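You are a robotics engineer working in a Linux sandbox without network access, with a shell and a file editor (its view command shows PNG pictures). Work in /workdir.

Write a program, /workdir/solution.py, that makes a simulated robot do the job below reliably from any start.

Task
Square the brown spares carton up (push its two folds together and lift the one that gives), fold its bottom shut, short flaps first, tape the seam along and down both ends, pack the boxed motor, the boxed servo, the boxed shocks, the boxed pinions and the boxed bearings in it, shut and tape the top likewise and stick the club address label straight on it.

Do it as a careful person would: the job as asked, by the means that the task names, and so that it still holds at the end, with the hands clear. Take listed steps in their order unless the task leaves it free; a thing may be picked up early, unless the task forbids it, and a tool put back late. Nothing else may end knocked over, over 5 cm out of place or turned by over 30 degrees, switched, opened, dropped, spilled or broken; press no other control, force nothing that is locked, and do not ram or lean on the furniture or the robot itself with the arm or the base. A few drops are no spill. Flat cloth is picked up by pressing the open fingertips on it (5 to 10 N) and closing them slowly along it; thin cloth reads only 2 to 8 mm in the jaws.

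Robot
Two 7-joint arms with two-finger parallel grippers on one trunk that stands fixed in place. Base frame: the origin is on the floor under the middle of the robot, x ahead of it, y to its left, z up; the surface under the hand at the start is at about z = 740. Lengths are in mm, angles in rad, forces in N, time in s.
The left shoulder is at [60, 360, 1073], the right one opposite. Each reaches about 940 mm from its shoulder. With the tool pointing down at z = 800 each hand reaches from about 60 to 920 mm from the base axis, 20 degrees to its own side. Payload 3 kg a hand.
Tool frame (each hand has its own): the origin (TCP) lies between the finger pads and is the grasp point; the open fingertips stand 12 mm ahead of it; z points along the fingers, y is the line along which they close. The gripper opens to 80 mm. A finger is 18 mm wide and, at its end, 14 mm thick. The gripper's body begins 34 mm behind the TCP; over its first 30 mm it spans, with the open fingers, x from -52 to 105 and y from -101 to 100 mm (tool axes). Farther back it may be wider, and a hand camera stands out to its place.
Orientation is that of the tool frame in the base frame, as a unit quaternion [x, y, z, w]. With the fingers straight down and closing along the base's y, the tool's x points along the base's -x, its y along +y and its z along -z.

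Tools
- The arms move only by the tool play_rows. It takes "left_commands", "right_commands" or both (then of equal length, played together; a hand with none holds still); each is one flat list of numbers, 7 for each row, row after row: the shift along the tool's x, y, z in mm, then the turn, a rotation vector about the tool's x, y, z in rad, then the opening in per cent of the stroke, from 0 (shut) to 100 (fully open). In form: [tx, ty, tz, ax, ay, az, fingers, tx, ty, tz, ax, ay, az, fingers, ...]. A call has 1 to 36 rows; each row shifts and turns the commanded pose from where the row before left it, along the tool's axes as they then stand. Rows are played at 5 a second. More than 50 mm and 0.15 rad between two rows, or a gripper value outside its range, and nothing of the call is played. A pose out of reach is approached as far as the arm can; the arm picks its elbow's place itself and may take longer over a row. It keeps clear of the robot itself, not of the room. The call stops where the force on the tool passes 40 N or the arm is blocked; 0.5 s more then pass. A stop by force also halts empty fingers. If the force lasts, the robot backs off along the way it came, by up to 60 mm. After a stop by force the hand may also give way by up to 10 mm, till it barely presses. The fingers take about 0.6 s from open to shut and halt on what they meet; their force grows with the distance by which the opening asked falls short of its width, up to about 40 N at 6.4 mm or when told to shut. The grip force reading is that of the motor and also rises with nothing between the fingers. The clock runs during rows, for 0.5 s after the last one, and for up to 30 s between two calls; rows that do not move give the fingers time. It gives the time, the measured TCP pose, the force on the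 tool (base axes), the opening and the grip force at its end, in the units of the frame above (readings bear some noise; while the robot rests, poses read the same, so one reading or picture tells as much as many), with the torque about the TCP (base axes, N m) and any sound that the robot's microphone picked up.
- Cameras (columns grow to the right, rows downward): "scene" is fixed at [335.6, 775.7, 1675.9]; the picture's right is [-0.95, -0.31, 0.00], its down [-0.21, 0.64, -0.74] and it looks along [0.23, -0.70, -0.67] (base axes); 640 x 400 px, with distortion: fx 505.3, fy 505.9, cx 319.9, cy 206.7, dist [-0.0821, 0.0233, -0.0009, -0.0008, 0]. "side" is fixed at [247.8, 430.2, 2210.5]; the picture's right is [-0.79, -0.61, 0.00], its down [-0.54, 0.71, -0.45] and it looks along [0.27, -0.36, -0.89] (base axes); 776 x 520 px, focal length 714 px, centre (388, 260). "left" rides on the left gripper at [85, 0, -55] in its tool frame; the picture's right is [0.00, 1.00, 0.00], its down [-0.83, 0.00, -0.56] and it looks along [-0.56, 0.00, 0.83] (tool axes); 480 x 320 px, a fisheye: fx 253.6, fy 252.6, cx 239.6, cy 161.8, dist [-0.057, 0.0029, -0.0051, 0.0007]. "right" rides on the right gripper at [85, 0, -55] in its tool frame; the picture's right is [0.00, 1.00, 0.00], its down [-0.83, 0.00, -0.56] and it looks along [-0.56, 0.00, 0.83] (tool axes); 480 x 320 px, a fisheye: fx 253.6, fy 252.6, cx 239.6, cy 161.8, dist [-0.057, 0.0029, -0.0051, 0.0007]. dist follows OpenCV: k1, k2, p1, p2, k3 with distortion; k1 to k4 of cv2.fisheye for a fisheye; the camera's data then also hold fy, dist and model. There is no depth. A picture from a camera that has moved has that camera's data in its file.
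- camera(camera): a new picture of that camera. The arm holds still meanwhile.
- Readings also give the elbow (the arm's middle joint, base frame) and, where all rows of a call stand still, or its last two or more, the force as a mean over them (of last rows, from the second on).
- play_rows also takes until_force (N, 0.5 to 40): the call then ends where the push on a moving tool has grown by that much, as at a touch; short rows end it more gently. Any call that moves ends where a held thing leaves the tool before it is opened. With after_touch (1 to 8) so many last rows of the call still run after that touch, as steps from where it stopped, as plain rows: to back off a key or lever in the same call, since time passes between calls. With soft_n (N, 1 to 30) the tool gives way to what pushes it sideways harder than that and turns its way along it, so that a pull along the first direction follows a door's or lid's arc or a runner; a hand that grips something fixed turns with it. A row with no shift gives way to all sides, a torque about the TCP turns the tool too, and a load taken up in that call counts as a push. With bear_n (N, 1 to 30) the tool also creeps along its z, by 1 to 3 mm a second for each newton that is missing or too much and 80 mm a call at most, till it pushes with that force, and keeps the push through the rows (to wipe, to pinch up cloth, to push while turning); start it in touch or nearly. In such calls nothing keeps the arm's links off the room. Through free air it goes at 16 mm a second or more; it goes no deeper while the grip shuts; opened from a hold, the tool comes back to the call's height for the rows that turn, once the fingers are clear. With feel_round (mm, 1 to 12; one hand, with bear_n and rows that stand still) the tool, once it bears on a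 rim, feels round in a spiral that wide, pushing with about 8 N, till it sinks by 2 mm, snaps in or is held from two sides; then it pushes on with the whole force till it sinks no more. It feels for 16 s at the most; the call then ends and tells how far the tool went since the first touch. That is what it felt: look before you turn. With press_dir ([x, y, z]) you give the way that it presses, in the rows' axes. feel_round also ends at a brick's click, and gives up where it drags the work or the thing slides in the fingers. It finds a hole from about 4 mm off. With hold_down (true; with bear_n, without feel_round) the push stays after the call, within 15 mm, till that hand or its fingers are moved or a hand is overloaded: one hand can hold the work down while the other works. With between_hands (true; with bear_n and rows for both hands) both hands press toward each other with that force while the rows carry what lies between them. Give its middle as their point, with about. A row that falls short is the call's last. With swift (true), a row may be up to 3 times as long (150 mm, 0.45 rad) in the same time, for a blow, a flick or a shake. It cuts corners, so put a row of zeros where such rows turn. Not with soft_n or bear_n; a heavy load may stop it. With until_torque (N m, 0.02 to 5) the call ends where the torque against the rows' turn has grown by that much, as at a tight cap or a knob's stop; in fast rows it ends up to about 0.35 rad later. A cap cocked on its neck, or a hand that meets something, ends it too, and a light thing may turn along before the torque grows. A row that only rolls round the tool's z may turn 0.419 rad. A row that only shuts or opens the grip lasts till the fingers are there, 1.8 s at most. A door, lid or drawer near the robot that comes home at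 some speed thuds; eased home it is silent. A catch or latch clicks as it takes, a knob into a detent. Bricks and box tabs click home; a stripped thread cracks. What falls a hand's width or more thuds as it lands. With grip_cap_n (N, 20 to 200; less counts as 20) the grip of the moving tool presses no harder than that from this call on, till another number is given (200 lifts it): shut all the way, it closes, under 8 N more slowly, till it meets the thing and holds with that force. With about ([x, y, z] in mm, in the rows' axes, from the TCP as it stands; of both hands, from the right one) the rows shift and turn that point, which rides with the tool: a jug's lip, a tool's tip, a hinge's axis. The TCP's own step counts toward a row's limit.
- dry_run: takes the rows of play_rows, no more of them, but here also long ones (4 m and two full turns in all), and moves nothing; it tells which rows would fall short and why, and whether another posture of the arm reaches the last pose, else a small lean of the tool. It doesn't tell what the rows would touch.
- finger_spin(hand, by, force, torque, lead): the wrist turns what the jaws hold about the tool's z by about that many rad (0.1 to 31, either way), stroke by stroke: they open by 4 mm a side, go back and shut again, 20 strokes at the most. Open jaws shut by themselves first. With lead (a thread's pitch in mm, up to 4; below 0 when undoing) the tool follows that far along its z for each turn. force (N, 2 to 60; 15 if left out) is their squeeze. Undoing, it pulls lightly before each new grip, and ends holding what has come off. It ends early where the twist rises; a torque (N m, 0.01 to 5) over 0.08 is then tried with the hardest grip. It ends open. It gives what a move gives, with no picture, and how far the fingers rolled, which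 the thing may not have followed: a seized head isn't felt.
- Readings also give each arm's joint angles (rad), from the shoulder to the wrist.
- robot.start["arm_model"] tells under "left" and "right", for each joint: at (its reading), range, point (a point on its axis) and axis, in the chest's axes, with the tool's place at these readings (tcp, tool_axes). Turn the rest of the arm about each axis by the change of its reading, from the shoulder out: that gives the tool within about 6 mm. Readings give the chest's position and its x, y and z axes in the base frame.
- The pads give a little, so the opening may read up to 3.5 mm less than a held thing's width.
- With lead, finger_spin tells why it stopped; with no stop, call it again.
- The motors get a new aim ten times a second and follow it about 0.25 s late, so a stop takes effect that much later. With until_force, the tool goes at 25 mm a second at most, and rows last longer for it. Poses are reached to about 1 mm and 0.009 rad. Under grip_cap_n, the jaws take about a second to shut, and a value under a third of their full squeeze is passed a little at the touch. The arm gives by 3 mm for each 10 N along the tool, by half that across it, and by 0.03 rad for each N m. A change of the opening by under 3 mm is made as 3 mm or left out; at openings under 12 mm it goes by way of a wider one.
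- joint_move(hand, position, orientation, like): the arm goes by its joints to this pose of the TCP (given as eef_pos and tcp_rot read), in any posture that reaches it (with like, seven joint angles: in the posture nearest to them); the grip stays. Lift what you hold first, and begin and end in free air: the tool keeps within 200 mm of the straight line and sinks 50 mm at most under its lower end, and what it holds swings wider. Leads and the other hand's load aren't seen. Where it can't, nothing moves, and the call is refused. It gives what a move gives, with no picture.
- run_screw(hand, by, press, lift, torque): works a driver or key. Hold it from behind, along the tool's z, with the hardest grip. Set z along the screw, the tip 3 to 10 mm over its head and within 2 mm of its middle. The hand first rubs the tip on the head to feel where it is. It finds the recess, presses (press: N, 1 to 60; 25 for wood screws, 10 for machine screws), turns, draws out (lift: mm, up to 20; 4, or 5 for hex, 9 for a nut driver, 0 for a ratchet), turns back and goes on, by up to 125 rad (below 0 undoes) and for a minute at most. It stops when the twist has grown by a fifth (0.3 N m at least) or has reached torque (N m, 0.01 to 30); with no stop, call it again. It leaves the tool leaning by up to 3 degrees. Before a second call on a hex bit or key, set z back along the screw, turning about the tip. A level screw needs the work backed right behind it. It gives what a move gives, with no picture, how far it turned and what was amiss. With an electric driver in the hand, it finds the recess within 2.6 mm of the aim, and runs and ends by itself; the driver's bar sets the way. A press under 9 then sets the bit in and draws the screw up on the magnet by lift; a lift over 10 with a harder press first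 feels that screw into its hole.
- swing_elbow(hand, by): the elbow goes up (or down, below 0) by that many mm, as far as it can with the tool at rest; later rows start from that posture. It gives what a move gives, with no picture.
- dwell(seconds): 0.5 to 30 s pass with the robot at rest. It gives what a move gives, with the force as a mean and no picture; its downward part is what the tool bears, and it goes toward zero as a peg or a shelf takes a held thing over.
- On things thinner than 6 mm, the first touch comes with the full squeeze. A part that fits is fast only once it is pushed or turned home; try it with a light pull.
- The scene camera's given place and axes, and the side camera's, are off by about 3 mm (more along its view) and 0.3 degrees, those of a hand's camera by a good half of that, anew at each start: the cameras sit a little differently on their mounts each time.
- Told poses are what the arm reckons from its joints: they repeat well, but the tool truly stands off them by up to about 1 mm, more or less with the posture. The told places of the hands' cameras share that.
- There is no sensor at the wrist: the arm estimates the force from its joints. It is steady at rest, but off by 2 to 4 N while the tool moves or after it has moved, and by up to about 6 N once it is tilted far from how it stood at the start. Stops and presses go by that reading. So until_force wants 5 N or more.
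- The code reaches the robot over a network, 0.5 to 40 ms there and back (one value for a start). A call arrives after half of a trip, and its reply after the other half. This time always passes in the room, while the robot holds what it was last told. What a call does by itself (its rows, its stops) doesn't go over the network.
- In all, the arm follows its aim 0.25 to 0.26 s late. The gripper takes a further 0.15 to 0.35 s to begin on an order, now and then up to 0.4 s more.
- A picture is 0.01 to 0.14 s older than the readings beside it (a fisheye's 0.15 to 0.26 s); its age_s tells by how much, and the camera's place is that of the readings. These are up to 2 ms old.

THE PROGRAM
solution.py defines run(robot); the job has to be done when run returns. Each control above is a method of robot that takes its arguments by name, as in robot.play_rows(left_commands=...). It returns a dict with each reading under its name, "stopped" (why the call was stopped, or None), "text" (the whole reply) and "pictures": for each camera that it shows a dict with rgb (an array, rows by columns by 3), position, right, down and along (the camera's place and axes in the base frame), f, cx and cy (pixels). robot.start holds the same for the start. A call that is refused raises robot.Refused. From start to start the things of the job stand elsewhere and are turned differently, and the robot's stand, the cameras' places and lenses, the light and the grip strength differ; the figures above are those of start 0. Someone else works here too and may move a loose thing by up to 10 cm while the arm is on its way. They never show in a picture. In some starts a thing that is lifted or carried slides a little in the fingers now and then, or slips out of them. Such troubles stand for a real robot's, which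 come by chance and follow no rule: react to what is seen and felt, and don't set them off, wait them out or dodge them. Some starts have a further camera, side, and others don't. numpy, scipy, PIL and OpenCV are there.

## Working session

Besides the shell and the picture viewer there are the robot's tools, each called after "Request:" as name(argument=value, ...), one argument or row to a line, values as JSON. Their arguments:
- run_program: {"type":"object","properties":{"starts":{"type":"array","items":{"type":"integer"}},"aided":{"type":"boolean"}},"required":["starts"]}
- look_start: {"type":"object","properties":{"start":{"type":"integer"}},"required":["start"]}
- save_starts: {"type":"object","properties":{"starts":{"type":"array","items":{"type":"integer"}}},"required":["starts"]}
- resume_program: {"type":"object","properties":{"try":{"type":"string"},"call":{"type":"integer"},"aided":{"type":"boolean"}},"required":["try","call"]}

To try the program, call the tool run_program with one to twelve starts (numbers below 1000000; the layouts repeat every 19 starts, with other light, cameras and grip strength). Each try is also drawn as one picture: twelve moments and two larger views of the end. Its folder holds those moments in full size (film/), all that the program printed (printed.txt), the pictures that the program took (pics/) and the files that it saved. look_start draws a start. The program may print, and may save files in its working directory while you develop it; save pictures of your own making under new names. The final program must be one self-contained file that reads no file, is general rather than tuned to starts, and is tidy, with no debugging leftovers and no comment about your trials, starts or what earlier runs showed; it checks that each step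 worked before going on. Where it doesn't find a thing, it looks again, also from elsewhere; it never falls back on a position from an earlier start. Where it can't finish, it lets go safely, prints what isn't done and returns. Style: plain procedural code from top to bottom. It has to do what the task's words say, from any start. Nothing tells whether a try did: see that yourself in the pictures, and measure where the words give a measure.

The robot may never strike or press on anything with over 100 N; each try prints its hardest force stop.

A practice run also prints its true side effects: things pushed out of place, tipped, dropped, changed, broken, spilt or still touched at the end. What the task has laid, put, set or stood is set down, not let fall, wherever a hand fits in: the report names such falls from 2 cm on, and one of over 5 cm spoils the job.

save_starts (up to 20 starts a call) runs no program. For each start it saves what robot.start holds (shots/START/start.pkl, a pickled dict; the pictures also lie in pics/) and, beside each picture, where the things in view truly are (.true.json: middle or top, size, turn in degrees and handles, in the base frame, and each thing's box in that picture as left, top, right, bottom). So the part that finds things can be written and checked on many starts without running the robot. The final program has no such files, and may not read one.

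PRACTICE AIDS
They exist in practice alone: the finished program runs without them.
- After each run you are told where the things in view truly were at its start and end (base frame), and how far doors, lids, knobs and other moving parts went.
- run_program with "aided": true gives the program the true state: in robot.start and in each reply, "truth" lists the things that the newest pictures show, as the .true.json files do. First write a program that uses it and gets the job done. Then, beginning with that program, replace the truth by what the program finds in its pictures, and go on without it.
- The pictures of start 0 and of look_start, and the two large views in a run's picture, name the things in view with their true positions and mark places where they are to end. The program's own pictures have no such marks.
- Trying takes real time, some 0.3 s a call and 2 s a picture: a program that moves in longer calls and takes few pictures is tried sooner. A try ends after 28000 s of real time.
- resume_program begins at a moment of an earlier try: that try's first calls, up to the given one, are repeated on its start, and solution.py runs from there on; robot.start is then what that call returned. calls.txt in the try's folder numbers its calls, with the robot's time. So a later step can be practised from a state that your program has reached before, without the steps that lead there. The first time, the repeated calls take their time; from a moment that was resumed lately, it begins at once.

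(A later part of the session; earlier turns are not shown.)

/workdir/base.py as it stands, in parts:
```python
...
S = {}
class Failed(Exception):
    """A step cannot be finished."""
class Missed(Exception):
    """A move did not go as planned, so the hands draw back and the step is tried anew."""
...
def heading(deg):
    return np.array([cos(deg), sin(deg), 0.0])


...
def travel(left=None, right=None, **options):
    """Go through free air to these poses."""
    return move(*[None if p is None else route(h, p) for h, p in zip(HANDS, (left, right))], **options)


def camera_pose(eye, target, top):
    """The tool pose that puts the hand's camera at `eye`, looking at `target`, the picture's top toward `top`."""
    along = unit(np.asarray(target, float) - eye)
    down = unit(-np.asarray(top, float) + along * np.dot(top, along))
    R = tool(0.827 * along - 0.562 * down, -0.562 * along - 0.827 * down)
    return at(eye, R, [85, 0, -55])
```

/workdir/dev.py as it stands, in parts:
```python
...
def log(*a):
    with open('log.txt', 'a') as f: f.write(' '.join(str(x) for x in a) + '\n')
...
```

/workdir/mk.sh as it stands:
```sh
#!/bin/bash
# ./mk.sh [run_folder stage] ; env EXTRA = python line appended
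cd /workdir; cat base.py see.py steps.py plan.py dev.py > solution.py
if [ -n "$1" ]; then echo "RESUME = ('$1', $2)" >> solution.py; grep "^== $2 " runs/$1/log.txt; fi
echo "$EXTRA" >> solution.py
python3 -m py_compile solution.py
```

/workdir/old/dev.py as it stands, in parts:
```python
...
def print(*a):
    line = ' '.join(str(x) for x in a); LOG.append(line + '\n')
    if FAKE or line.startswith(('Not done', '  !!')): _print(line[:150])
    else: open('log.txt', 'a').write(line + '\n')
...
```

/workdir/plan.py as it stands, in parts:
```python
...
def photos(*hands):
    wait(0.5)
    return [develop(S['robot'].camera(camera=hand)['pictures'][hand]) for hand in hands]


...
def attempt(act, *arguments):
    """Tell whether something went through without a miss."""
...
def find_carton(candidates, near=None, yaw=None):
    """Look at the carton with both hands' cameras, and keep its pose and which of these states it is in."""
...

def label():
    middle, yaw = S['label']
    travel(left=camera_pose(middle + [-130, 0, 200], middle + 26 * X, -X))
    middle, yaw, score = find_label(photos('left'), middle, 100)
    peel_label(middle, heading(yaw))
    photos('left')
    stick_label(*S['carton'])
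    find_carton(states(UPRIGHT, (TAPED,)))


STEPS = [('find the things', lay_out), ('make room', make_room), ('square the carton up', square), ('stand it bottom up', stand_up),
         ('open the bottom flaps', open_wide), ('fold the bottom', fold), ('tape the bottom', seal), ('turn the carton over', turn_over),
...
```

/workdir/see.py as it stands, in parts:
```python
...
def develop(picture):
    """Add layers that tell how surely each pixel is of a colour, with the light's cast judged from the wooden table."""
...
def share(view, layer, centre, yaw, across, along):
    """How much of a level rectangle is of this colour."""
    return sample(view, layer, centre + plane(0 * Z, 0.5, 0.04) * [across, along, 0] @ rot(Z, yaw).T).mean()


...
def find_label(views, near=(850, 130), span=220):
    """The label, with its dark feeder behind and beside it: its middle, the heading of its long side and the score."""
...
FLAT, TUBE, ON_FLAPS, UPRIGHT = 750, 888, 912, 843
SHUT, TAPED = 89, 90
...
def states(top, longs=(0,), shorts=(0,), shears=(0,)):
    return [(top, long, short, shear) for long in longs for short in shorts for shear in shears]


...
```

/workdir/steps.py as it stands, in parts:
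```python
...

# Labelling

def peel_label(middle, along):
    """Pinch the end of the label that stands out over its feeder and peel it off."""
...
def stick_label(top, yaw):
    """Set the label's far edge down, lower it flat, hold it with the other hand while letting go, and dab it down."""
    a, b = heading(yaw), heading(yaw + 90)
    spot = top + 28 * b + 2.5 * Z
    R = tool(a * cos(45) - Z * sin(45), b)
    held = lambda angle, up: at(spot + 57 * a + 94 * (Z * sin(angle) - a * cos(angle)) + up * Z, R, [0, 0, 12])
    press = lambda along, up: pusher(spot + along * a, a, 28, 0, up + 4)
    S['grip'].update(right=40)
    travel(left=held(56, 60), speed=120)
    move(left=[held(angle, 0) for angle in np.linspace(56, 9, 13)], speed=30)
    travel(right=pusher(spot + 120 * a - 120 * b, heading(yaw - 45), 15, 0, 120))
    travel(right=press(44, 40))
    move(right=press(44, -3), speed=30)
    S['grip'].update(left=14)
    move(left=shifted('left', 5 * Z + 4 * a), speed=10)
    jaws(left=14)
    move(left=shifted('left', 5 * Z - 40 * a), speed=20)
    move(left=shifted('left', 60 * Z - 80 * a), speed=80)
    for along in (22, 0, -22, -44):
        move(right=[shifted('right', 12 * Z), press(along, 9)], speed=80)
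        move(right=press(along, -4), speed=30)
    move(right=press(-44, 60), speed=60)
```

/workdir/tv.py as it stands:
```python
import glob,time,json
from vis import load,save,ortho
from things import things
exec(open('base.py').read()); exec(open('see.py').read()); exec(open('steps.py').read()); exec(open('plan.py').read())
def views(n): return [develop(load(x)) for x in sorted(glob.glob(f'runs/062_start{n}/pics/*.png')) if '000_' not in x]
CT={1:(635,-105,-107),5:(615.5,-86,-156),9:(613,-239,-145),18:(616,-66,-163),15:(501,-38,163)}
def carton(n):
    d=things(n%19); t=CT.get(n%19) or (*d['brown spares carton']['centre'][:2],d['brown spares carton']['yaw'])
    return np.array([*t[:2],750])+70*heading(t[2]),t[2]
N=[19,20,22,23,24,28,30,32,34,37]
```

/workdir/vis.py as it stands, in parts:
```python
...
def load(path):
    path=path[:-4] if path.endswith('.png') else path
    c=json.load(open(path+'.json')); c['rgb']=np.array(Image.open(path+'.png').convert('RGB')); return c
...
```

View /workdir/v/a.png

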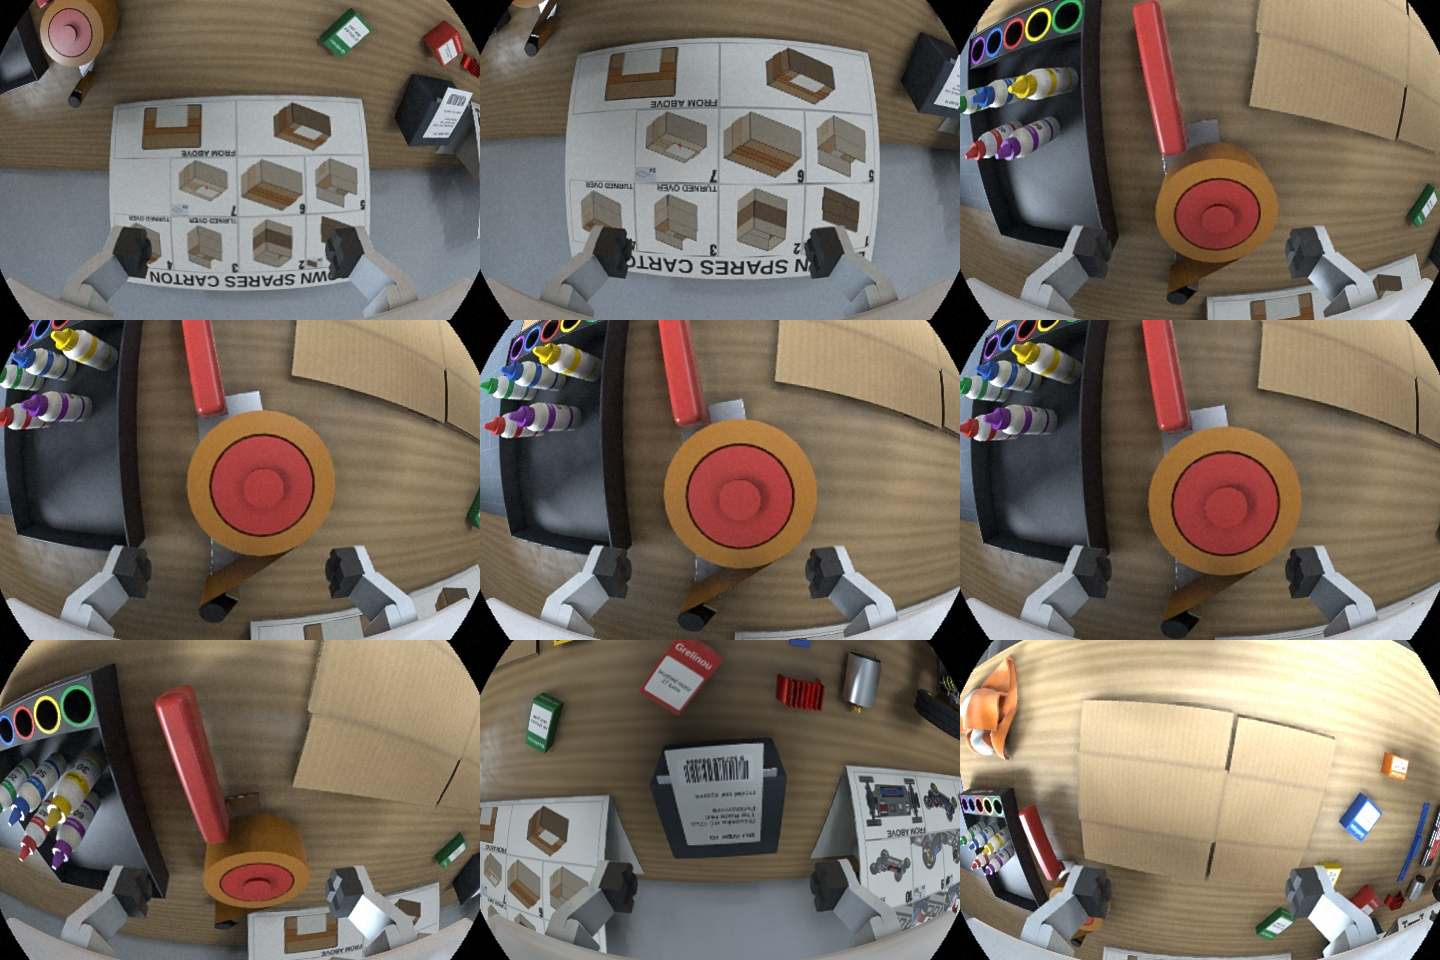

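```bash
cd /workdir && python3 - <<'F'
s=open('plan.py').read()
old=s[s.index("def label():"):s.index("STEPS = [")]
new='''def fetch_label():
    middle, yaw = S['label']
    for back in (130, 200):
        travel(left=camera_pose(middle + [-back, 0, 200], middle + 26 * X, -X))
        seen, turned, score = find_label(photos('left'), middle, 100)
        if score > 0.45:
            break
    else:
        raise Failed('the label is not on its feeder')
    S['label'] = seen, turned
    peel_label(seen, heading(turned))
    if share(photos('left')[0], 'paper', seen, turned, 90, 56) > 0.6:
        raise Missed('the label is still on its feeder')


def label():
    if not any(attempt(fetch_label) for _ in range(3)):
        raise Failed('the label does not come off its feeder')
    stick_label(*S['carton'])
    top, yaw = find_carton(states(UPRIGHT, (TAPED,)))
    if max(share(view, 'paper', top + LABEL_ASIDE * heading(yaw + 90), yaw, 100, 64) for view in S['close']) < 0.7:
        raise Failed('the label is not to be seen on the carton')


'''
s=s.replace(old,new)
open('plan.py','w').write(s)
s=open('steps.py').read()
s=s.replace("top + 28 * b + 2.5 * Z","top + LABEL_ASIDE * b + 2.5 * Z").replace("# Labelling\n\n","# Labelling. As on the carton's instruction sheet, the label lies lengthwise and to one side of the seam.\n\nLABEL_ASIDE = 28\n\n\n")
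open('steps.py','w').write(s)
F
cat > t2.py <<'F'
exec(open('tv.py').read())
import pickle
def pk(run,n): 
    v,T=pickle.load(open(glob.glob('runs/%s/pic%04d_*.pkl'%(run,n))[0],'rb')); return develop(v),T
for n in (492,500): print(share(pk('069_start8',n)[0],'paper',np.array([848,155,815.]),1,90,56))
for n in (522,523): print(share(pk('069_start8',n)[0],'paper',np.array([570,-28,843.]),-1.3,100,64))
for n in (487,488): print(share(pk('068_start8',n)[0],'paper',np.array([570,-28,843.]),-1.3,100,64))
F
python3 t2.py; ./mk.sh
```

```text
0.990272
0.08123818
0.9642574
0.96685565
0.0
0.0
```

Request:
run_program(
  starts=[38,39,41,43,47,53],
  aided=true,
)

```text
start 38: the program ran to its end; ended at 389 s after 209 calls; force stops 1, the hardest at 56 N; side effects: none; picture: runs/070_start38/film.png
truly, at the start (base frame, mm): brown spares carton middle [579.0, -102.0, 742.0], turned -98.0 degrees; boxed motor middle [764.0, 147.0, 760.0], turned 52.0 degrees; brown spares carton inside top [535.0, -96.0, 813.0], turned -98.0 degrees; boxed servo middle [583.0, 72.0, 753.0], turned -121.0 degrees; boxed shocks middle [799.0, -30.0, 751.0], turned -124.0 degrees; boxed pinions middle [690.0, 38.0, 750.0], turned 177.0 degrees; boxed bearings middle [499.0, 125.0, 752.0], turned -94.0 degrees; club address label middle [870.0, 179.0, 815.0], turned -86.0 degrees; blue battery strap middle [648.0, 255.0, 747.0], turned 0.0 degrees; long stick pack middle [628.0, 319.0, 752.0], turned 0.0 degrees; brown spares carton back wall middle [560.0, -240.0, 751.0], turned to 178.0 degrees (shut 90.0, open 0.0); rear left buggy wheel middle [583.0, 415.0, 802.0], turned to -0.0 degrees (shut 0.0, open 360.0); brown spares carton right wall middle [556.0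, -270.0, 744.0], turned to 2.0 degrees (shut 90.0, open 0.0); brown spares carton back top flap middle [646.0, -252.0, 751.0], turned to 0.0 degrees (shut 90.0, open 0.0); brown spares carton back bottom flap middle [475.0, -229.0, 751.0], turned to 0.0 degrees (shut 90.0, open 0.0); brown spares carton right bottom flap middle [475.0, -259.0, 744.0], turned to -0.0 degrees (shut 90.0, open 0.0)
truly, at the end (base frame, mm): brown spares carton middle [573.0, -150.0, 861.0], turned -4.0 degrees; boxed motor middle [760.0, 147.0, 760.0], turned 0.0 degrees; brown spares carton inside top [578.0, -79.0, 906.0], turned -4.0 degrees; boxed servo middle [378.0, 137.0, 753.0], turned 179.0 degrees; boxed shocks middle [430.0, 288.0, 751.0], turned -180.0 degrees; boxed pinions middle [512.0, 277.0, 750.0], turned -90.0 degrees; boxed bearings middle [456.0, 217.0, 752.0], turned -90.0 degrees; club address label middle [870.0, 179.0, 815.0], turned -86.0 degrees; brown spares carton front bottom flap middle [573.0, -148.0, 948.0], turned to 4.5 degrees (shut 90.0, open 0.0); brown spares carton back bottom flap middle [598.0, -18.0, 947.0], turned to 14.5 degrees (shut 90.0, open 0.0); brown spares carton left bottom flap middle [483.0, -73.0, 944.0], turned to -1.4 degrees (shut 90.0, open 0.0); brown spares carton back wall middle [599.0, -9.0, 861.0], turned to 96.8 degrees (shut 90.0, open 0.0); brown spares carton left wall middle [484.0, -73.0, 861.0], turned to 83.2 degrees (shut 90.0, open 0.0); long stick pack middle [628.0, 319.0, 752.0], turned 0.0 degrees; brown spares carton right bottom flap middle [688.0, -87.0, 944.0], turned to -1.5 degrees (shut 90.0, open 0.0); blue battery strap middle [648.0, 255.0, 747.0], turned 0.0 degrees
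truly, parts that move: brown spares carton back wall turns from 90 (shut) to 0 (open) degrees: 178 at the start, 46.5 to 178 on the way, 96.8 at the end; rear left buggy wheel turns from 0 (shut) to 360 (open) degrees: -0 at the start, -0 to -0 on the way, -0 at the end; brown spares carton right wall turns from 90 (shut) to 0 (open) degrees: 2 at the start, 2 to 133.5 on the way, 83.2 at the end; brown spares carton back top flap turns from 90 (shut) to 0 (open) degrees: 0 at the start, -0.4 to 1.4 on the way, 0.7 at the end; brown spares carton back bottom flap turns from 90 (shut) to 0 (open) degrees: 0 at the start, -92.2 to 59.5 on the way, 14.5 at the end; brown spares carton right bottom flap turns from 90 (shut) to 0 (open) degrees: -0 at the start, -9.4 to -0 on the way, -1.5 at the end; brown spares carton left top flap turns from 90 (shut) to 0 (open) degrees: 0 at the start, 0 to 0 on the way, -0 at the end; brown spares carton left wall turns from 90 (shut) to 0 (open) degrees: 2 at the start, 2 to 133.5 on the way, 83.2 at the end
Stopped: the carton does not look as it should. Not done: fold the bottom, tape the bottom, turn the carton over, open the top flaps, pack the boxes, fold the top, tape the top, stick the label on.

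start 39: the program ran to its end; ended at 965 s after 519 calls; force stops 0; side effects: boxed servo was let fall 4 cm into its place; picture: runs/070_start39/film.png
truly, at the start (base frame, mm): brown spares carton middle [635.0, -105.0, 742.0], turned -107.0 degrees; boxed motor middle [542.0, 87.0, 760.0], turned 178.0 degrees; brown spares carton inside top [593.0, -91.0, 813.0], turned -107.0 degrees; boxed servo middle [447.0, -71.0, 753.0], turned 19.0 degrees; boxed shocks middle [624.0, 132.0, 751.0], turned -9.0 degrees; boxed pinions middle [626.0, 52.0, 750.0], turned -87.0 degrees; boxed bearings middle [703.0, 95.0, 752.0], turned 158.0 degrees; club address label middle [821.0, 106.0, 815.0], turned -69.0 degrees; blue battery strap middle [598.0, 205.0, 747.0], turned 0.0 degrees; long stick pack middle [578.0, 269.0, 752.0], turned 0.0 degrees; rear left buggy wheel middle [533.0, 365.0, 802.0], turned to -0.0 degrees (shut 0.0, open 360.0); brown spares carton back wall middle [594.0, -238.0, 751.0], turned to 178.0 degrees (shut 90.0, open 0.0); brown spares carton right wall middle [585.0, -267.0, 744.0], turned to 2.0 degrees (shut 90.0, open 0.0); red finned motor clamp middle [732.0, 207.0, 757.0], turned -90.0 degrees; brown spares carton back top flap middle [676.0, -264.0, 751.0], turned to 0.0 degrees (shut 90.0, open 0.0); silver buggy motor middle [712.0, 271.0, 758.0], turned 0.0 degrees
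truly, at the end (base frame, mm): brown spares carton middle [557.0, -197.0, 792.0], turned 179.0 degrees; boxed motor middle [557.0, -168.0, 765.0], turned 89.0 degrees; brown spares carton inside top [559.0, -125.0, 748.0], turned 179.0 degrees; boxed servo middle [560.0, -108.0, 758.0], turned 89.0 degrees; boxed shocks middle [558.0, -114.0, 782.0], turned -91.0 degrees; boxed pinions middle [557.0, -160.0, 795.0], turned -91.0 degrees; boxed bearings middle [560.0, -106.0, 805.0], turned 0.0 degrees; club address label middle [563.0, -91.0, 845.0], turned -92.0 degrees; rear left buggy wheel middle [533.0, 365.0, 802.0], turned to 4.7 degrees (shut 0.0, open 360.0); brown spares carton back top flap middle [556.0, -89.0, 843.0], turned to 90.3 degrees (shut 90.0, open 0.0); brown spares carton front top flap middle [558.0, -161.0, 843.0], turned to 90.3 degrees (shut 90.0, open 0.0); yellow capped oil middle [586.0, -582.0, 791.0], turned -90.0 degrees; long stick pack middle [578.0, 269.0, 752.0], turned 0.0 degrees; blue battery strap middle [598.0, 205.0, 747.0], turned 0.0 degrees; brown spares carton back wall middle [557.0, -53.0, 792.0], turned to 91.6 degrees (shut 90.0, open 0.0); brown spares carton right top flap middle [491.0, -123.0, 839.0], turned to 90.0 degrees (shut 90.0, open 0.0)
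truly, parts that move: rear left buggy wheel turns from 0 (shut) to 360 (open) degrees: -0 at the start, -0 to 4.7 on the way, 4.7 at the end; brown spares carton back wall turns from 90 (shut) to 0 (open) degrees: 178 at the start, 46.5 to 178 on the way, 91.6 at the end; brown spares carton right wall turns from 90 (shut) to 0 (open) degrees: 2 at the start, 2 to 133.5 on the way, 88.4 at the end; brown spares carton back top flap turns from 90 (shut) to 0 (open) degrees: 0 at the start, -119.9 to 90.3 on the way, 90.3 at the end; brown spares carton back bottom flap turns from 90 (shut) to 0 (open) degrees: 0 at the start, -92 to 90.3 on the way, 90 at the end; brown spares carton right top flap turns from 90 (shut) to 0 (open) degrees: -0 at the start, -83.4 to 144.6 on the way, 90 at the end; brown spares carton left wall turns from 90 (shut) to 0 (open) degrees: 2 at the start, 2 to 99.3 on the way, 88.4 at the end; brown spares carton left top flap turns from 90 (shut) to 0 (open) degrees: 0 at the start, -85 to 146.4 on the way, 90 at the end

start 41: the program ran to its end; ended at 893 s after 492 calls; force stops 0; side effects: none; picture: runs/070_start41/film.png
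truly, at the start (base frame, mm): brown spares carton middle [704.0, -38.0, 742.0], turned -72.0 degrees; boxed motor middle [558.0, 110.0, 760.0], turned -130.0 degrees; brown spares carton inside top [662.0, -51.0, 813.0], turned -72.0 degrees; boxed servo middle [643.0, 198.0, 753.0], turned -155.0 degrees; boxed shocks middle [727.0, 207.0, 751.0], turned -70.0 degrees; boxed pinions middle [810.0, 233.0, 750.0], turned -41.0 degrees; boxed bearings middle [758.0, 112.0, 752.0], turned 106.0 degrees; club address label middle [931.0, 237.0, 815.0], turned -117.0 degrees; rear left buggy wheel middle [633.0, 465.0, 802.0], turned to -0.0 degrees (shut 0.0, open 360.0); long stick pack middle [678.0, 369.0, 752.0], turned 0.0 degrees; blue battery strap middle [698.0, 305.0, 747.0], turned 0.0 degrees; brown spares carton back bottom flap middle [665.0, -197.0, 751.0], turned to 0.0 degrees (shut 90.0, open 0.0); brown spares carton front bottom flap middle [622.0, -64.0, 742.0], turned to 0.0 degrees (shut 90.0, open 0.0); brown spares carton right bottom flap middle [678.0, -225.0, 744.0], turned to -0.0 degrees (shut 90.0, open 0.0); brown spares carton left bottom flap middle [616.0, -34.0, 748.0], turned to 0.0 degrees (shut 90.0, open 0.0); brown spares carton back wall middle [747.0, -171.0, 751.0], turned to 178.0 degrees (shut 90.0, open 0.0)
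truly, at the end (base frame, mm): brown spares carton middle [559.0, -140.0, 792.0], turned 178.0 degrees; boxed motor middle [560.0, -105.0, 765.0], turned -90.0 degrees; brown spares carton inside top [561.0, -68.0, 748.0], turned 178.0 degrees; boxed servo middle [560.0, -51.0, 756.0], turned -92.0 degrees; boxed shocks middle [561.0, -52.0, 780.0], turned -91.0 degrees; boxed pinions middle [562.0, -106.0, 795.0], turned -1.0 degrees; boxed bearings middle [560.0, -53.0, 803.0], turned 178.0 degrees; club address label middle [931.0, 237.0, 815.0], turned -117.0 degrees; red finned motor clamp middle [832.0, 307.0, 757.0], turned -90.0 degrees; label feeder middle [954.0, 225.0, 777.0], turned -117.0 degrees; silver buggy motor middle [812.0, 371.0, 758.0], turned 0.0 degrees; rear right buggy wheel middle [807.0, 465.0, 802.0], turned to -0.0 degrees (shut 0.0, open 360.0); blue battery strap middle [698.0, 305.0, 747.0], turned 0.0 degrees; long stick pack middle [678.0, 369.0, 752.0], turned 0.0 degrees; rear left buggy wheel middle [633.0, 465.0, 802.0], turned to -0.0 degrees (shut 0.0, open 360.0); brown spares carton front top flap middle [560.0, -104.0, 843.0], turned to 90.3 degrees (shut 90.0, open 0.0)
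truly, parts that move: rear left buggy wheel turns from 0 (shut) to 360 (open) degrees: -0 at the start, -0.1 to -0 on the way, -0 at the end; brown spares carton back bottom flap turns from 90 (shut) to 0 (open) degrees: 0 at the start, -93.2 to 90.3 on the way, 90 at the end; brown spares carton front bottom flap turns from 90 (shut) to 0 (open) degrees: 0 at the start, -93 to 90.4 on the way, 90 at the end; brown spares carton right bottom flap turns from 90 (shut) to 0 (open) degrees: -0 at the start, -0 to 144.2 on the way, 89.7 at the end; brown spares carton left bottom flap turns from 90 (shut) to 0 (open) degrees: 0 at the start, 0 to 145.9 on the way, 89.7 at the end; brown spares carton back wall turns from 90 (shut) to 0 (open) degrees: 178 at the start, 46.5 to 178 on the way, 91.9 at the end; brown spares carton left wall turns from 90 (shut) to 0 (open) degrees: 2 at the start, 2 to 133.5 on the way, 88.1 at the end; brown spares carton left top flap turns from 90 (shut) to 0 (open) degrees: 0 at the start, -85.2 to 142.7 on the way, 90 at the end
Stopped: out of reach. Not done: stick the label on.

start 43: the program ran to its end; ended at 724 s after 402 calls; force stops 0; side effects: none; picture: runs/070_start43/film.png
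truly, at the start (base frame, mm): boxed motor middle [590.0, 178.0, 760.0], turned 47.0 degrees; brown spares carton inside top [597.0, -45.0, 813.0], turned -156.0 degrees; boxed servo middle [493.0, 48.0, 753.0], turned -78.0 degrees; boxed shocks middle [732.0, 63.0, 751.0], turned 36.0 degrees; boxed pinions middle [610.0, 102.0, 750.0], turned -93.0 degrees; boxed bearings middle [410.0, 19.0, 752.0], turned -55.0 degrees; club address label middle [817.0, 186.0, 815.0], turned -97.0 degrees; brown spares carton back top flap middle [522.0, -221.0, 751.0], turned to 0.0 degrees (shut 90.0, open 0.0); brown spares carton right top flap middle [493.0, -229.0, 744.0], turned to -0.0 degrees (shut 90.0, open 0.0); brown spares carton back wall middle [487.0, -142.0, 751.0], turned to 178.0 degrees (shut 90.0, open 0.0); brown spares carton front top flap middle [650.0, -165.0, 742.0], turned to 0.0 degrees (shut 90.0, open 0.0); brown spares carton left top flap middle [676.0, -149.0, 748.0], turned to 0.0 degrees (shut 90.0, open 0.0); red tape gun middle [636.0, -353.0, 769.0], turned 14.0 degrees; brown spares carton left wall middle [643.0, -73.0, 748.0], turned to 2.0 degrees (shut 90.0, open 0.0); brown spares carton back bottom flap middle [452.0, -63.0, 751.0], turned to 0.0 degrees (shut 90.0, open 0.0); blue battery strap middle [598.0, 255.0, 747.0], turned 0.0 degrees
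truly, at the end (base frame, mm): brown spares carton middle [564.0, -140.0, 792.0], turned 179.0 degrees; boxed motor middle [564.0, -106.0, 765.0], turned 90.0 degrees; brown spares carton inside top [565.0, -69.0, 748.0], turned 179.0 degrees; boxed servo middle [565.0, -53.0, 757.0], turned -90.0 degrees; boxed shocks middle [389.0, 326.0, 751.0], turned 2.0 degrees; boxed pinions middle [473.0, 400.0, 750.0], turned 0.0 degrees; boxed bearings middle [328.0, 50.0, 752.0], turned -90.0 degrees; club address label middle [817.0, 186.0, 815.0], turned -97.0 degrees; brown spares carton back top flap middle [565.0, 38.0, 854.0], turned to -72.8 degrees (shut 90.0, open 0.0); brown spares carton front top flap middle [564.0, -174.0, 854.0], turned to -71.5 degrees (shut 90.0, open 0.0); rear left buggy wheel middle [533.0, 415.0, 802.0], turned to 0.8 degrees (shut 0.0, open 360.0); long stick pack middle [578.0, 319.0, 752.0], turned 0.0 degrees; blue battery strap middle [598.0, 255.0, 747.0], turned 0.0 degrees; yellow capped oil middle [586.0, -532.0, 791.0], turned -90.0 degrees; red tape gun middle [638.0, -350.0, 769.0], turned 16.0 degrees; brown spares carton right top flap middle [436.0, -67.0, 863.0], turned to -47.2 degrees (shut 90.0, open 0.0)
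truly, parts that move: brown spares carton back top flap turns from 90 (shut) to 0 (open) degrees: 0 at the start, -123.6 to 2 on the way, -72.8 at the end; brown spares carton right top flap turns from 90 (shut) to 0 (open) degrees: -0 at the start, -81.9 to -0 on the way, -47.2 at the end; brown spares carton back wall turns from 90 (shut) to 0 (open) degrees: 178 at the start, 46.8 to 178 on the way, 90.3 at the end; brown spares carton front top flap turns from 90 (shut) to 0 (open) degrees: 0 at the start, -121.2 to 1.1 on the way, -71.5 at the end; brown spares carton left top flap turns from 90 (shut) to 0 (open) degrees: 0 at the start, -83.5 to 0 on the way, -48.2 at the end; brown spares carton left wall turns from 90 (shut) to 0 (open) degrees: 2 at the start, 2 to 122.5 on the way, 89.7 at the end; brown spares carton back bottom flap turns from 90 (shut) to 0 (open) degrees: 0 at the start, -94.6 to 90.3 on the way, 90 at the end; rear left buggy wheel turns from 0 (shut) to 360 (open) degrees: -0 at the start, -0 to 0.9 on the way, 0.8 at the end
Stopped: the boxed shocks is not packed. Not done: pack the boxes, fold the top, tape the top, stick the label on.

start 47: the program ran to its end; ended at 408 s after 216 calls; force stops 0; side effects: spare shocks box was dropped, not set down; boxed shocks was let fall 6 cm into its place; picture: runs/070_start47/film.png
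truly, at the start (base frame, mm): boxed motor middle [610.0, 8.0, 760.0], turned -67.0 degrees; brown spares carton inside top [588.0, -202.0, 813.0], turned -145.0 degrees; boxed servo middle [677.0, 86.0, 753.0], turned -75.0 degrees; boxed shocks middle [428.0, 19.0, 751.0], turned -86.0 degrees; boxed pinions middle [787.0, -48.0, 750.0], turned 72.0 degrees; boxed bearings middle [703.0, -5.0, 752.0], turned 173.0 degrees; club address label middle [849.0, 87.0, 815.0], turned -89.0 degrees; brown spares carton back top flap middle [547.0, -390.0, 751.0], turned to 0.0 degrees (shut 90.0, open 0.0); brown spares carton back wall middle [498.0, -318.0, 751.0], turned to 178.0 degrees (shut 90.0, open 0.0); brown spares carton right wall middle [473.0, -336.0, 744.0], turned to 2.0 degrees (shut 90.0, open 0.0); red tape gun middle [648.0, -506.0, 769.0], turned 1.0 degrees; brown spares carton front top flap middle [662.0, -310.0, 742.0], turned to 0.0 degrees (shut 90.0, open 0.0); brown spares carton back bottom flap middle [449.0, -247.0, 751.0], turned to 0.0 degrees (shut 90.0, open 0.0); brown spares carton left top flap middle [685.0, -290.0, 748.0], turned to 0.0 degrees (shut 90.0, open 0.0); brown spares carton right bottom flap middle [426.0, -268.0, 744.0], turned to -0.0 degrees (shut 90.0, open 0.0); brown spares carton left wall middle [638.0, -222.0, 748.0], turned to 2.0 degrees (shut 90.0, open 0.0)
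truly, at the end (base frame, mm): brown spares carton middle [613.0, -239.0, 742.0], turned -145.0 degrees; boxed motor middle [501.0, 159.0, 760.0], turned 179.0 degrees; brown spares carton inside top [588.0, -202.0, 813.0], turned -145.0 degrees; boxed servo middle [500.0, 238.0, 753.0], turned -45.0 degrees; boxed shocks middle [382.0, 20.0, 751.0], turned 180.0 degrees; boxed pinions middle [787.0, -48.0, 750.0], turned 72.0 degrees; boxed bearings middle [429.0, 109.0, 752.0], turned 90.0 degrees; club address label middle [849.0, 87.0, 815.0], turned -89.0 degrees; brown spares carton back top flap middle [547.0, -390.0, 751.0], turned to 0.0 degrees (shut 90.0, open 0.0); rear left buggy wheel middle [583.0, 315.0, 802.0], turned to -0.0 degrees (shut 0.0, open 360.0); brown spares carton right wall middle [473.0, -336.0, 744.0], turned to 2.0 degrees (shut 90.0, open 0.0); brown spares carton back wall middle [498.0, -318.0, 751.0], turned to 178.0 degrees (shut 90.0, open 0.0); red tape gun middle [648.0, -506.0, 769.0], turned 1.0 degrees; long stick pack middle [628.0, 219.0, 752.0], turned 0.0 degrees; yellow capped oil middle [636.0, -632.0, 791.0], turned -90.0 degrees; blue battery strap middle [648.0, 155.0, 747.0], turned 0.0 degrees
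truly, parts that move: brown spares carton back top flap turns from 90 (shut) to 0 (open) degrees: 0 at the start, 0 to 0 on the way, 0 at the end; brown spares carton back wall turns from 90 (shut) to 0 (open) degrees: 178 at the start, 178 to 178 on the way, 178 at the end; brown spares carton right wall turns from 90 (shut) to 0 (open) degrees: 2 at the start, 2 to 2 on the way, 2 at the end; brown spares carton front top flap turns from 90 (shut) to 0 (open) degrees: 0 at the start, 0 to 0 on the way, 0 at the end; brown spares carton back bottom flap turns from 90 (shut) to 0 (open) degrees: 0 at the start, 0 to 0 on the way, 0 at the end; brown spares carton left top flap turns from 90 (shut) to 0 (open) degrees: 0 at the start, 0 to 0 on the way, 0 at the end; brown spares carton right bottom flap turns from 90 (shut) to 0 (open) degrees: -0 at the start, -0 to -0 on the way, -0 at the end; brown spares carton left wall turns from 90 (shut) to 0 (open) degrees: 2 at the start, 2 to 2 on the way, 2 at the end
Stopped: the boxes could not be cleared from the work place. Not done: make room, square the carton up, stand it bottom up, open the bottom flaps, fold the bottom, tape the bottom, turn the carton over, open the top flaps, pack the boxes, fold the top, tape the top, stick the label on.

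start 53: the program ran to its end; ended at 1008 s after 532 calls; force stops 1, the hardest at 40 N; side effects: boxed servo was let fall 4 cm into its place; picture: runs/070_start53/film.png
truly, at the start (base frame, mm): boxed motor middle [652.0, 113.0, 760.0], turned -123.0 degrees; brown spares carton inside top [514.0, 4.0, 813.0], turned 163.0 degrees; boxed servo middle [551.0, 191.0, 753.0], turned -69.0 degrees; boxed shocks middle [409.0, 191.0, 751.0], turned 15.0 degrees; boxed pinions middle [674.0, -18.0, 750.0], turned 155.0 degrees; boxed bearings middle [706.0, -174.0, 752.0], turned 137.0 degrees; club address label middle [802.0, 149.0, 815.0], turned -92.0 degrees; red tape gun middle [649.0, -368.0, 769.0], turned 13.0 degrees; blue battery strap middle [598.0, 255.0, 747.0], turned 0.0 degrees; long stick pack middle [578.0, 319.0, 752.0], turned 0.0 degrees; rear left buggy wheel middle [533.0, 415.0, 802.0], turned to -0.0 degrees (shut 0.0, open 360.0); brown spares carton left top flap middle [506.0, -126.0, 748.0], turned to 0.0 degrees (shut 90.0, open 0.0); red finned motor clamp middle [732.0, 257.0, 757.0], turned -90.0 degrees; silver buggy motor middle [712.0, 321.0, 758.0], turned 0.0 degrees; rear right buggy wheel middle [707.0, 415.0, 802.0], turned to -0.0 degrees (shut 0.0, open 360.0); brown spares carton front top flap middle [476.0, -121.0, 742.0], turned to 0.0 degrees (shut 90.0, open 0.0)
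truly, at the end (base frame, mm): brown spares carton middle [559.0, -135.0, 792.0], turned -178.0 degrees; boxed motor middle [557.0, -103.0, 765.0], turned 92.0 degrees; brown spares carton inside top [557.0, -64.0, 748.0], turned -178.0 degrees; boxed servo middle [556.0, -49.0, 756.0], turned -88.0 degrees; boxed shocks middle [555.0, -47.0, 780.0], turned 92.0 degrees; boxed pinions middle [555.0, -97.0, 795.0], turned -179.0 degrees; boxed bearings middle [555.0, -46.0, 803.0], turned 2.0 degrees; club address label middle [555.0, -33.0, 845.0], turned -89.0 degrees; rear left buggy wheel middle [533.0, 415.0, 802.0], turned to -0.0 degrees (shut 0.0, open 360.0); brown spares carton back top flap middle [553.0, -28.0, 843.0], turned to 90.2 degrees (shut 90.0, open 0.0); long stick pack middle [578.0, 319.0, 752.0], turned 0.0 degrees; blue battery strap middle [598.0, 255.0, 747.0], turned 0.0 degrees; yellow capped oil middle [586.0, -532.0, 791.0], turned -90.0 degrees; brown spares carton front top flap middle [558.0, -100.0, 843.0], turned to 90.3 degrees (shut 90.0, open 0.0); brown spares carton back wall middle [552.0, 8.0, 792.0], turned to 91.1 degrees (shut 90.0, open 0.0); red tape gun middle [656.0, -363.0, 769.0], turned 15.0 degrees
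truly, parts that move: rear left buggy wheel turns from 0 (shut) to 360 (open) degrees: -0 at the start, -0 to -0 on the way, -0 at the end; brown spares carton left top flap turns from 90 (shut) to 0 (open) degrees: 0 at the start, -83.4 to 146.7 on the way, 89.9 at the end; rear right buggy wheel turns from 0 (shut) to 360 (open) degrees: -0 at the start, -0 to -0 on the way, -0 at the end; brown spares carton front top flap turns from 90 (shut) to 0 (open) degrees: 0 at the start, -122.2 to 90.4 on the way, 90.3 at the end; brown spares carton left bottom flap turns from 90 (shut) to 0 (open) degrees: 0 at the start, 0 to 142.4 on the way, 89.7 at the end; brown spares carton left wall turns from 90 (shut) to 0 (open) degrees: 2 at the start, 2 to 122 on the way, 88.9 at the end; brown spares carton front bottom flap turns from 90 (shut) to 0 (open) degrees: 0 at the start, -93.3 to 90.4 on the way, 90 at the end; brown spares carton back bottom flap turns from 90 (shut) to 0 (open) degrees: 0 at the start, -91.2 to 90.3 on the way, 90 at the end
```

```bash
cd /workdir
cat > lg.sh <<'F'
#!/bin/bash
# ./lg.sh run [from_stage] : condensed log (vision lines shortened, stops shown)
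awk "/^== ${2:-0} /,0" runs/$1/log.txt | grep -E '^[=*]|!!' | sed -E 's/array|np.float64//g; s/[][()]//g; s/ +/ /g; s/\. / /g; s/\.,/,/g; s/ [0-9.]+s$//; s/boxed //' | cut -c1-${W:-150}
F
chmod +x lg.sh; ./lg.sh 070_start38 | grep -vE '^\* (motor|servo|shocks|pinions|bearings)'; echo; awk '/^== 5 /,0' runs/070_start38/log.txt | cut -c1-220 | head -30
```

```text
== 0 find the things call 0 02:25:33
* red tape gun 725 -398 11 0.71 err None
* club address label 871 182 5 0.83 err 1, 3, 1
* carton 572 -170 750 -98.2 0.23 750, 0, 0, 0 err 3, 2, 0, -0.2
* carton 571 -168 750 -97.8 0.27 750, 0, 0, 0 err 2, 3, 0, 0.2
== 1 make room call 10 02:26:04
 36 put:6 L0,1,1 w55.3 R-2,-3,0 w80.1 C579,-102,742 y-98 t0 rw=2 !! stopped in row 5 left hand: the force on the tool changed by as much as was asked;
== 2 square the carton up call 81 02:27:36
* carton 571 -169 750 -97.8 0.28 750, 0, 0, 0 err 2, 2, 0, 0.2
* carton 542 -143 750 -90.3 0.24 750, 0, 0, 0 err -28, 29, 0, 7.7
* carton 540 -74 888 -90.7 0.22 888, 0, 0, 0 err -39, 28, 0, 7.3
== 3 stand it bottom up call 116 02:28:34
* carton 493 -34 888 -89.0 0.19 888, 0, 0, 0 err -65, 39, -24, 1.0
* carton 562 -71 912 -93.0 0.23 912, 0, 0, -4 err 4, 1, 0, -3.0
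* carton 559 -73 912 -90.7 0.27 912, 0, 0, 0 err 1, 0, 0, -0.7
* carton 522 -71 912 -0.3 0.26 912, 0, 0, 0 err -23, 1, 0, -0.3
* carton 581 -70 912 -0.7 0.29 912, 0, 0, 8 err -0, 0, 0, -0.7
== 4 open the bottom flaps call 161 02:29:38
* carton 580 -89 912 -0.0 0.27 912, -46, 0, 4 err 3, 1, 0, 0.0
== 5 fold the bottom call 172 02:29:52
 176 fold_short:10 L2,1,-1 w59.8 R0,-2,0 w59.8 C569,-162,861 y0 t90 Kbf=-48 fbf=-48 rw=84 !! left hand out of reach, approached as far as the arm can:
* MISSED fold_short out of reach
* carton 577 -89 912 0.0 0.21 912, -32, 88, 0 err 0, 1, 0, 0.0
 188 fold_long:13 L3,6,10 w79.4 R0,-8,3 w80.1 C574,-142,862 y0 t90 Kbf=60 Ktf=1 fbf=20 lbf=-1 rbf=-9 rw=81 !! stopped in row 10 left hand: the force o
* MISSED fold_long stopped in row 10 left hand: the force on the tool passed its limit at 56 N the readings are from
* carton 614 -10 912 -3.0 0.1 912, 44, 88, 0 err 28, 69, 0, 1.0
* carton 568 -33 912 -2.0 0.12 912, -46, 88, 0 err -18, 45, 0, 2.0
* carton 467 -59 912 -89.7 0.16 912, 32, 88, 0 err -119, 20, 0, -85.7
* carton 359 23 912 -90.3 0.17 912, 28, 88, 0 err -227, 102, 0, -86.3
* FAILED Failed'the carton does not look as it should'

== 5 fold the bottom call 172  02:29:52
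 173 around:2 L1,2,1 w59.8 R0,-2,0 w59.8 C[569,-162,861] y0 t90 Kbf=-48 fbf=-48 rw=84 
 174 fold_short:8 L1,1,-2 w59.8 R-1,-2,0 w59.8 C[569,-162,861] y0 t90 Kbf=-48 fbf=-48 rw=84 
 175 fold_short:9 L0,1,0 w59.8 R0,-3,0 w59.8 C[569,-162,861] y0 t90 fbf=-48 rw=84 
 176 fold_short:10 L2,1,-1 w59.8 R0,-2,0 w59.8 C[569,-162,861] y0 t90 Kbf=-48 fbf=-48 rw=84 !! left hand out of reach, approached as far as the arm can: row 7 (row 7: the arm would meet the other arm; short by 4.0 mm and
* MISSED fold_short out of reach
 177 draw_back:6 L0,1,1 w59.8 R0,-2,1 w59.8 C[569,-162,861] y0 t90 Kbf=-48 fbf=-48 rw=84 
 178 lift_hands:2 L2,2,0 w59.8 R1,-2,0 w59.8 C[569,-162,861] y0 t90 Kbf=-48 fbf=-48 rw=84 
 179 rest:4 L0,0,0 w80.1 R-1,-3,0 w80.1 C[569,-162,861] y0 t90 Kbf=-48 fbf=-48 
 180 find_carton:7 L1,0,2 w80.1 R0,-4,0 w80.1 C[569,-162,861] y0 t90 Kbf=-48 fbf=-48 rw=84 
 181 find_carton:8 L1,0,2 w80.1 R0,-3,1 w80.1 C[569,-162,861] y0 t90 Kbf=-48 fbf=-48 rw=84 
* carton [577. -89. 912.] 0.0 0.21 (912, -32, 88, 0) err (array([0., 1., 0.]), np.float64(0.0)) 2.2s
 184 rest:4 L2,0,0 w80.1 R0,-2,-1 w80.1 C[569,-162,861] y0 t90 Kbf=-48 fbf=-48 
 185 fold_long:6 L2,2,1 w80.1 R-1,-5,0 w80.1 C[569,-162,861] y0 t90 Kbf=-48 fbf=-48 rw=84 
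 186 fold_long:11 L1,1,0 w80.1 R0,-3,1 w80.1 C[569,-162,861] y0 t90 Kbf=-48 fbf=-48 rw=84 
 187 fold_long:12 L2,4,0 w80.1 R0,-9,4 w79.8 C[568,-142,861] y0 t90 Kbf=-5 Ktf=1 fbf=-37 rw=81 
 188 fold_long:13 L3,6,10 w79.4 R0,-8,3 w80.1 C[574,-142,862] y0 t90 Kbf=60 Ktf=1 fbf=20 lbf=-1 rbf=-9 rw=81 !! stopped in row 10 (left hand): the force on the tool passed its limit at 56 N (the readings are from after t
* MISSED fold_long stopped in row 10 (left hand): the force on the tool passed its limit at 56 N (the readings are from
 189 draw_back:6 L3,3,1 w80.1 R0,-5,-1 w80.1 C[573,-151,861] y-4 t90 Kbf=31 Ktf=1 fbf=12 lbf=-1 rbf=-2 rw=83 
 190 lift_hands:2 L4,1,-1 w80.1 R1,-5,0 w79.8 C[573,-150,861] y-4 t90 Kbf=14 Ktf=1 fbf=5 lbf=-1 rbf=-2 rw=83 
 191 rest:4 L2,1,0 w80.1 R0,-1,0 w80.1 C[573,-150,861] y-4 t90 Kbf=14 fbf=4 lbf=-1 rbf=-2 
 192 find_carton:7 L1,3,0 w80.1 R-1,-3,0 w80.1 C[573,-150,861] y-4 t90 Kbf=14 Ktf=1 fbf=4 lbf=-1 rbf=-2 rw=83 
 193 find_carton:8 L1,3,0 w80.1 R-1,-3,0 w80.1 C[573,-150,861] y-4 t90 Kbf=14 Ktf=1 fbf=4 lbf=-1 rbf=-2 rw=83 
* carton [614. -10. 912.] -3.0 0.1 (912, 44, 88, 0) err (array([28., 69.,  0.]), np.float64(1.0)) 1.8s
 196 find_carton:7 L2,1,1 w80.1 R0,-2,0 w80.1 C[573,-150,861] y-4 t90 Kbf=14 fbf=4 lbf=-1 rbf=-2 rw=83 
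 197 find_carton:8 L1,1,1 w80.1 R0,-2,0 w80.1 C[573,-150,861] y-4 t90 Kbf=14 fbf=4 lbf=-1 rbf=-2 rw=83 
* carton [568. -33. 912.] -2.0 0.12 (912, -46, 88, 0) err (array([-18.,  45.,   0.]), np.float64(2.0)) 4.1s
 200 find_carton:7 L1,1,0 w80.1 R0,-4,-1 w80.1 C[573,-150,861] y-4 t90 Kbf=14 Ktf=1 fbf=4 lbf=-1 rbf=-2 rw=83 
 201 find_carton:8 L1,1,0 w80.1 R0,-4,-1 w80.1 C[573,-150,861] y-4 t90 Kbf=14 Ktf=1 fbf=4 lbf=-1 rbf=-2 rw=83 
* carton [467. -59. 912.] -89.7 0.16 (912, 32, 88, 0) err (array([-119.,   20.,    0.]), np.float64(-85.7)) 7.0s
```

```bash
cd /workdir && ./lg.sh 070_start47 | head -70
```

```text
== 0 find the things call 0 02:25:32
* motor 613 5 114 0.87 err 3, -3, 1
* servo 679 85 105 0.83 err 2, -1, 0
* shocks 430 16 94 0.88 err 2, -3, 0
* pinions 790 -51 162 0.71 err 3, -3, 0
* bearings 701 -5 80 0.76 err -2, 0, -3
* red tape gun 649 -509 2 0.72 err 1, -3, 1
* club address label 847 88 1 0.81 err -2, 1, 0
* carton 557 -282 750 -144.9 0.24 750, 0, 0, 0 err None
* carton 555 -283 750 -145.3 0.25 750, 0, 0, 0 err None
== 1 make room call 10 02:26:02
* shocks 428 18 94 0.93 err -0, -1, 0
 19 pick:31 L-1,-2,1 w15.2 R-1,1,1 w80.2 !! stopped in row 5 left hand: the held thing left the tool; the commanded pose is now the measured one
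* MISSED park stopped in row 5 left hand: the held thing left the tool; the commanded pose is now the measured o
* shocks 425 21 92 0.93 err -1, -1, 0
* motor 609 8 113 0.93 err -1, -0, 0
 49 put:6 L2,0,-2 w61.6 R-1,1,2 w80.2 !! stopped in row 5 left hand: the force on the tool changed by as much as was asked; the commanded pose now lie
* bearings 702 -5 83 0.86 err -1, -0, 0
 63 put:6 L-3,-1,0 w39.1 R0,0,1 w80.2 C613,-239,742 y-145 t0 !! stopped in row 5 left hand: the force on the tool changed by as much as was asked; the
* servo 678 86 106 0.9 err 1, -0, 1
* pinions 789 -46 163 0.85 err 2, 2, 1
 85 pick:24 L-2,0,0 w61.9 R1,1,2 w80.2 C613,-239,742 y-145 t0 !! stopped in row 7 left hand: the force on the tool changed by as much as was asked; th
* MISSED park something is under the fingers
* pinions 789 -46 162 0.85 err 2, 2, 0
 94 pick:24 L-2,1,2 w61.9 R0,1,1 w80.2 C613,-239,742 y-145 t0 !! stopped in row 6 left hand: the force on the tool changed by as much as was asked; th
* MISSED park something is under the fingers
* pinions 789 -46 162 0.84 err 2, 2, 0
 103 pick:24 L-4,0,1 w61.9 R1,2,2 w80.2 C613,-239,742 y-145 t0 !! stopped in row 5 left hand: the force on the tool changed by as much as was asked; t
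* MISSED park something is under the fingers
* pinions 788 -46 163 0.84 err 1, 2, 1
 112 pick:24 L-3,1,2 w61.9 R0,2,1 w80.2 C613,-239,742 y-145 t0 !! stopped in row 5 left hand: the force on the tool changed by as much as was asked; t
* MISSED park something is under the fingers
* pinions 788 -46 162 0.83 err 1, 2, 0
 121 pick:24 L-2,-1,0 w61.9 R0,1,2 w80.2 C613,-239,742 y-145 t0 !! stopped in row 6 left hand: the force on the tool changed by as much as was asked; 
* MISSED park something is under the fingers
* pinions 788 -46 162 0.84 err 1, 2, 0
 130 pick:24 L-2,-1,0 w61.9 R1,1,1 w80.2 C613,-239,742 y-145 t0 !! stopped in row 7 left hand: the force on the tool changed by as much as was asked; 
* MISSED park something is under the fingers
* pinions 789 -46 162 0.83 err 2, 2, 0
 139 pick:24 L-3,-1,0 w61.9 R1,1,1 w80.2 C613,-239,742 y-145 t0 !! stopped in row 6 left hand: the force on the tool changed by as much as was asked; 
* MISSED park something is under the fingers
* pinions 788 -46 162 0.83 err 1, 2, 0
 148 pick:24 L-1,-1,-2 w61.9 R0,2,1 w80.2 C613,-239,742 y-145 t0 !! stopped in row 6 left hand: the force on the tool changed by as much as was asked;
* MISSED park something is under the fingers
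* pinions 789 -46 162 0.84 err 2, 2, 0
 157 pick:24 L0,1,0 w61.9 R0,1,2 w80.2 C613,-239,742 y-145 t0 !! stopped in row 5 left hand: the force on the tool changed by as much as was asked; th
* MISSED park something is under the fingers
* pinions 789 -46 163 0.83 err 2, 2, 1
 166 pick:24 L-2,0,0 w61.9 R0,1,2 w80.2 C613,-239,742 y-145 t0 !! stopped in row 5 left hand: the force on the tool changed by as much as was asked; t
* MISSED park something is under the fingers
* pinions 788 -46 163 0.84 err 1, 2, 1
 175 pick:24 L-4,0,1 w61.9 R0,2,2 w80.2 C613,-239,742 y-145 t0 !! stopped in row 7 left hand: the force on the tool changed by as much as was asked; t
* MISSED park something is under the fingers
* pinions 788 -46 162 0.84 err 1, 2, 0
 184 pick:24 L-2,-1,0 w61.9 R1,1,1 w80.2 C613,-239,742 y-145 t0 !! stopped in row 5 left hand: the force on the tool changed by as much as was asked; 
* MISSED park something is under the fingers
* pinions 788 -46 163 0.84 err 1, 2, 1
 193 pick:24 L-4,-1,2 w61.9 R1,2,1 w80.2 C613,-239,742 y-145 t0 !! stopped in row 5 left hand: the force on the tool changed by as much as was asked; 
* MISSED park something is under the fingers
* pinions 788 -46 162 0.84 err 1, 2, 0
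 202 pick:24 L-3,0,0 w61.9 R1,1,2 w80.2 C613,-239,742 y-145 t0 !! stopped in row 5 left hand: the force on the tool changed by as much as was asked; t
* MISSED park something is under the fingers
* pinions 789 -46 162 0.85 err 2, 2, 0
 211 pick:24 L-2,0,0 w61.9 R0,1,2 w80.2 C613,-239,742 y-145 t0 !! stopped in row 5 left hand: the force on the tool changed by as much as was asked; t
* MISSED park something is under the fingers
* FAILED Failed'the boxes could not be cleared from the work place'
```

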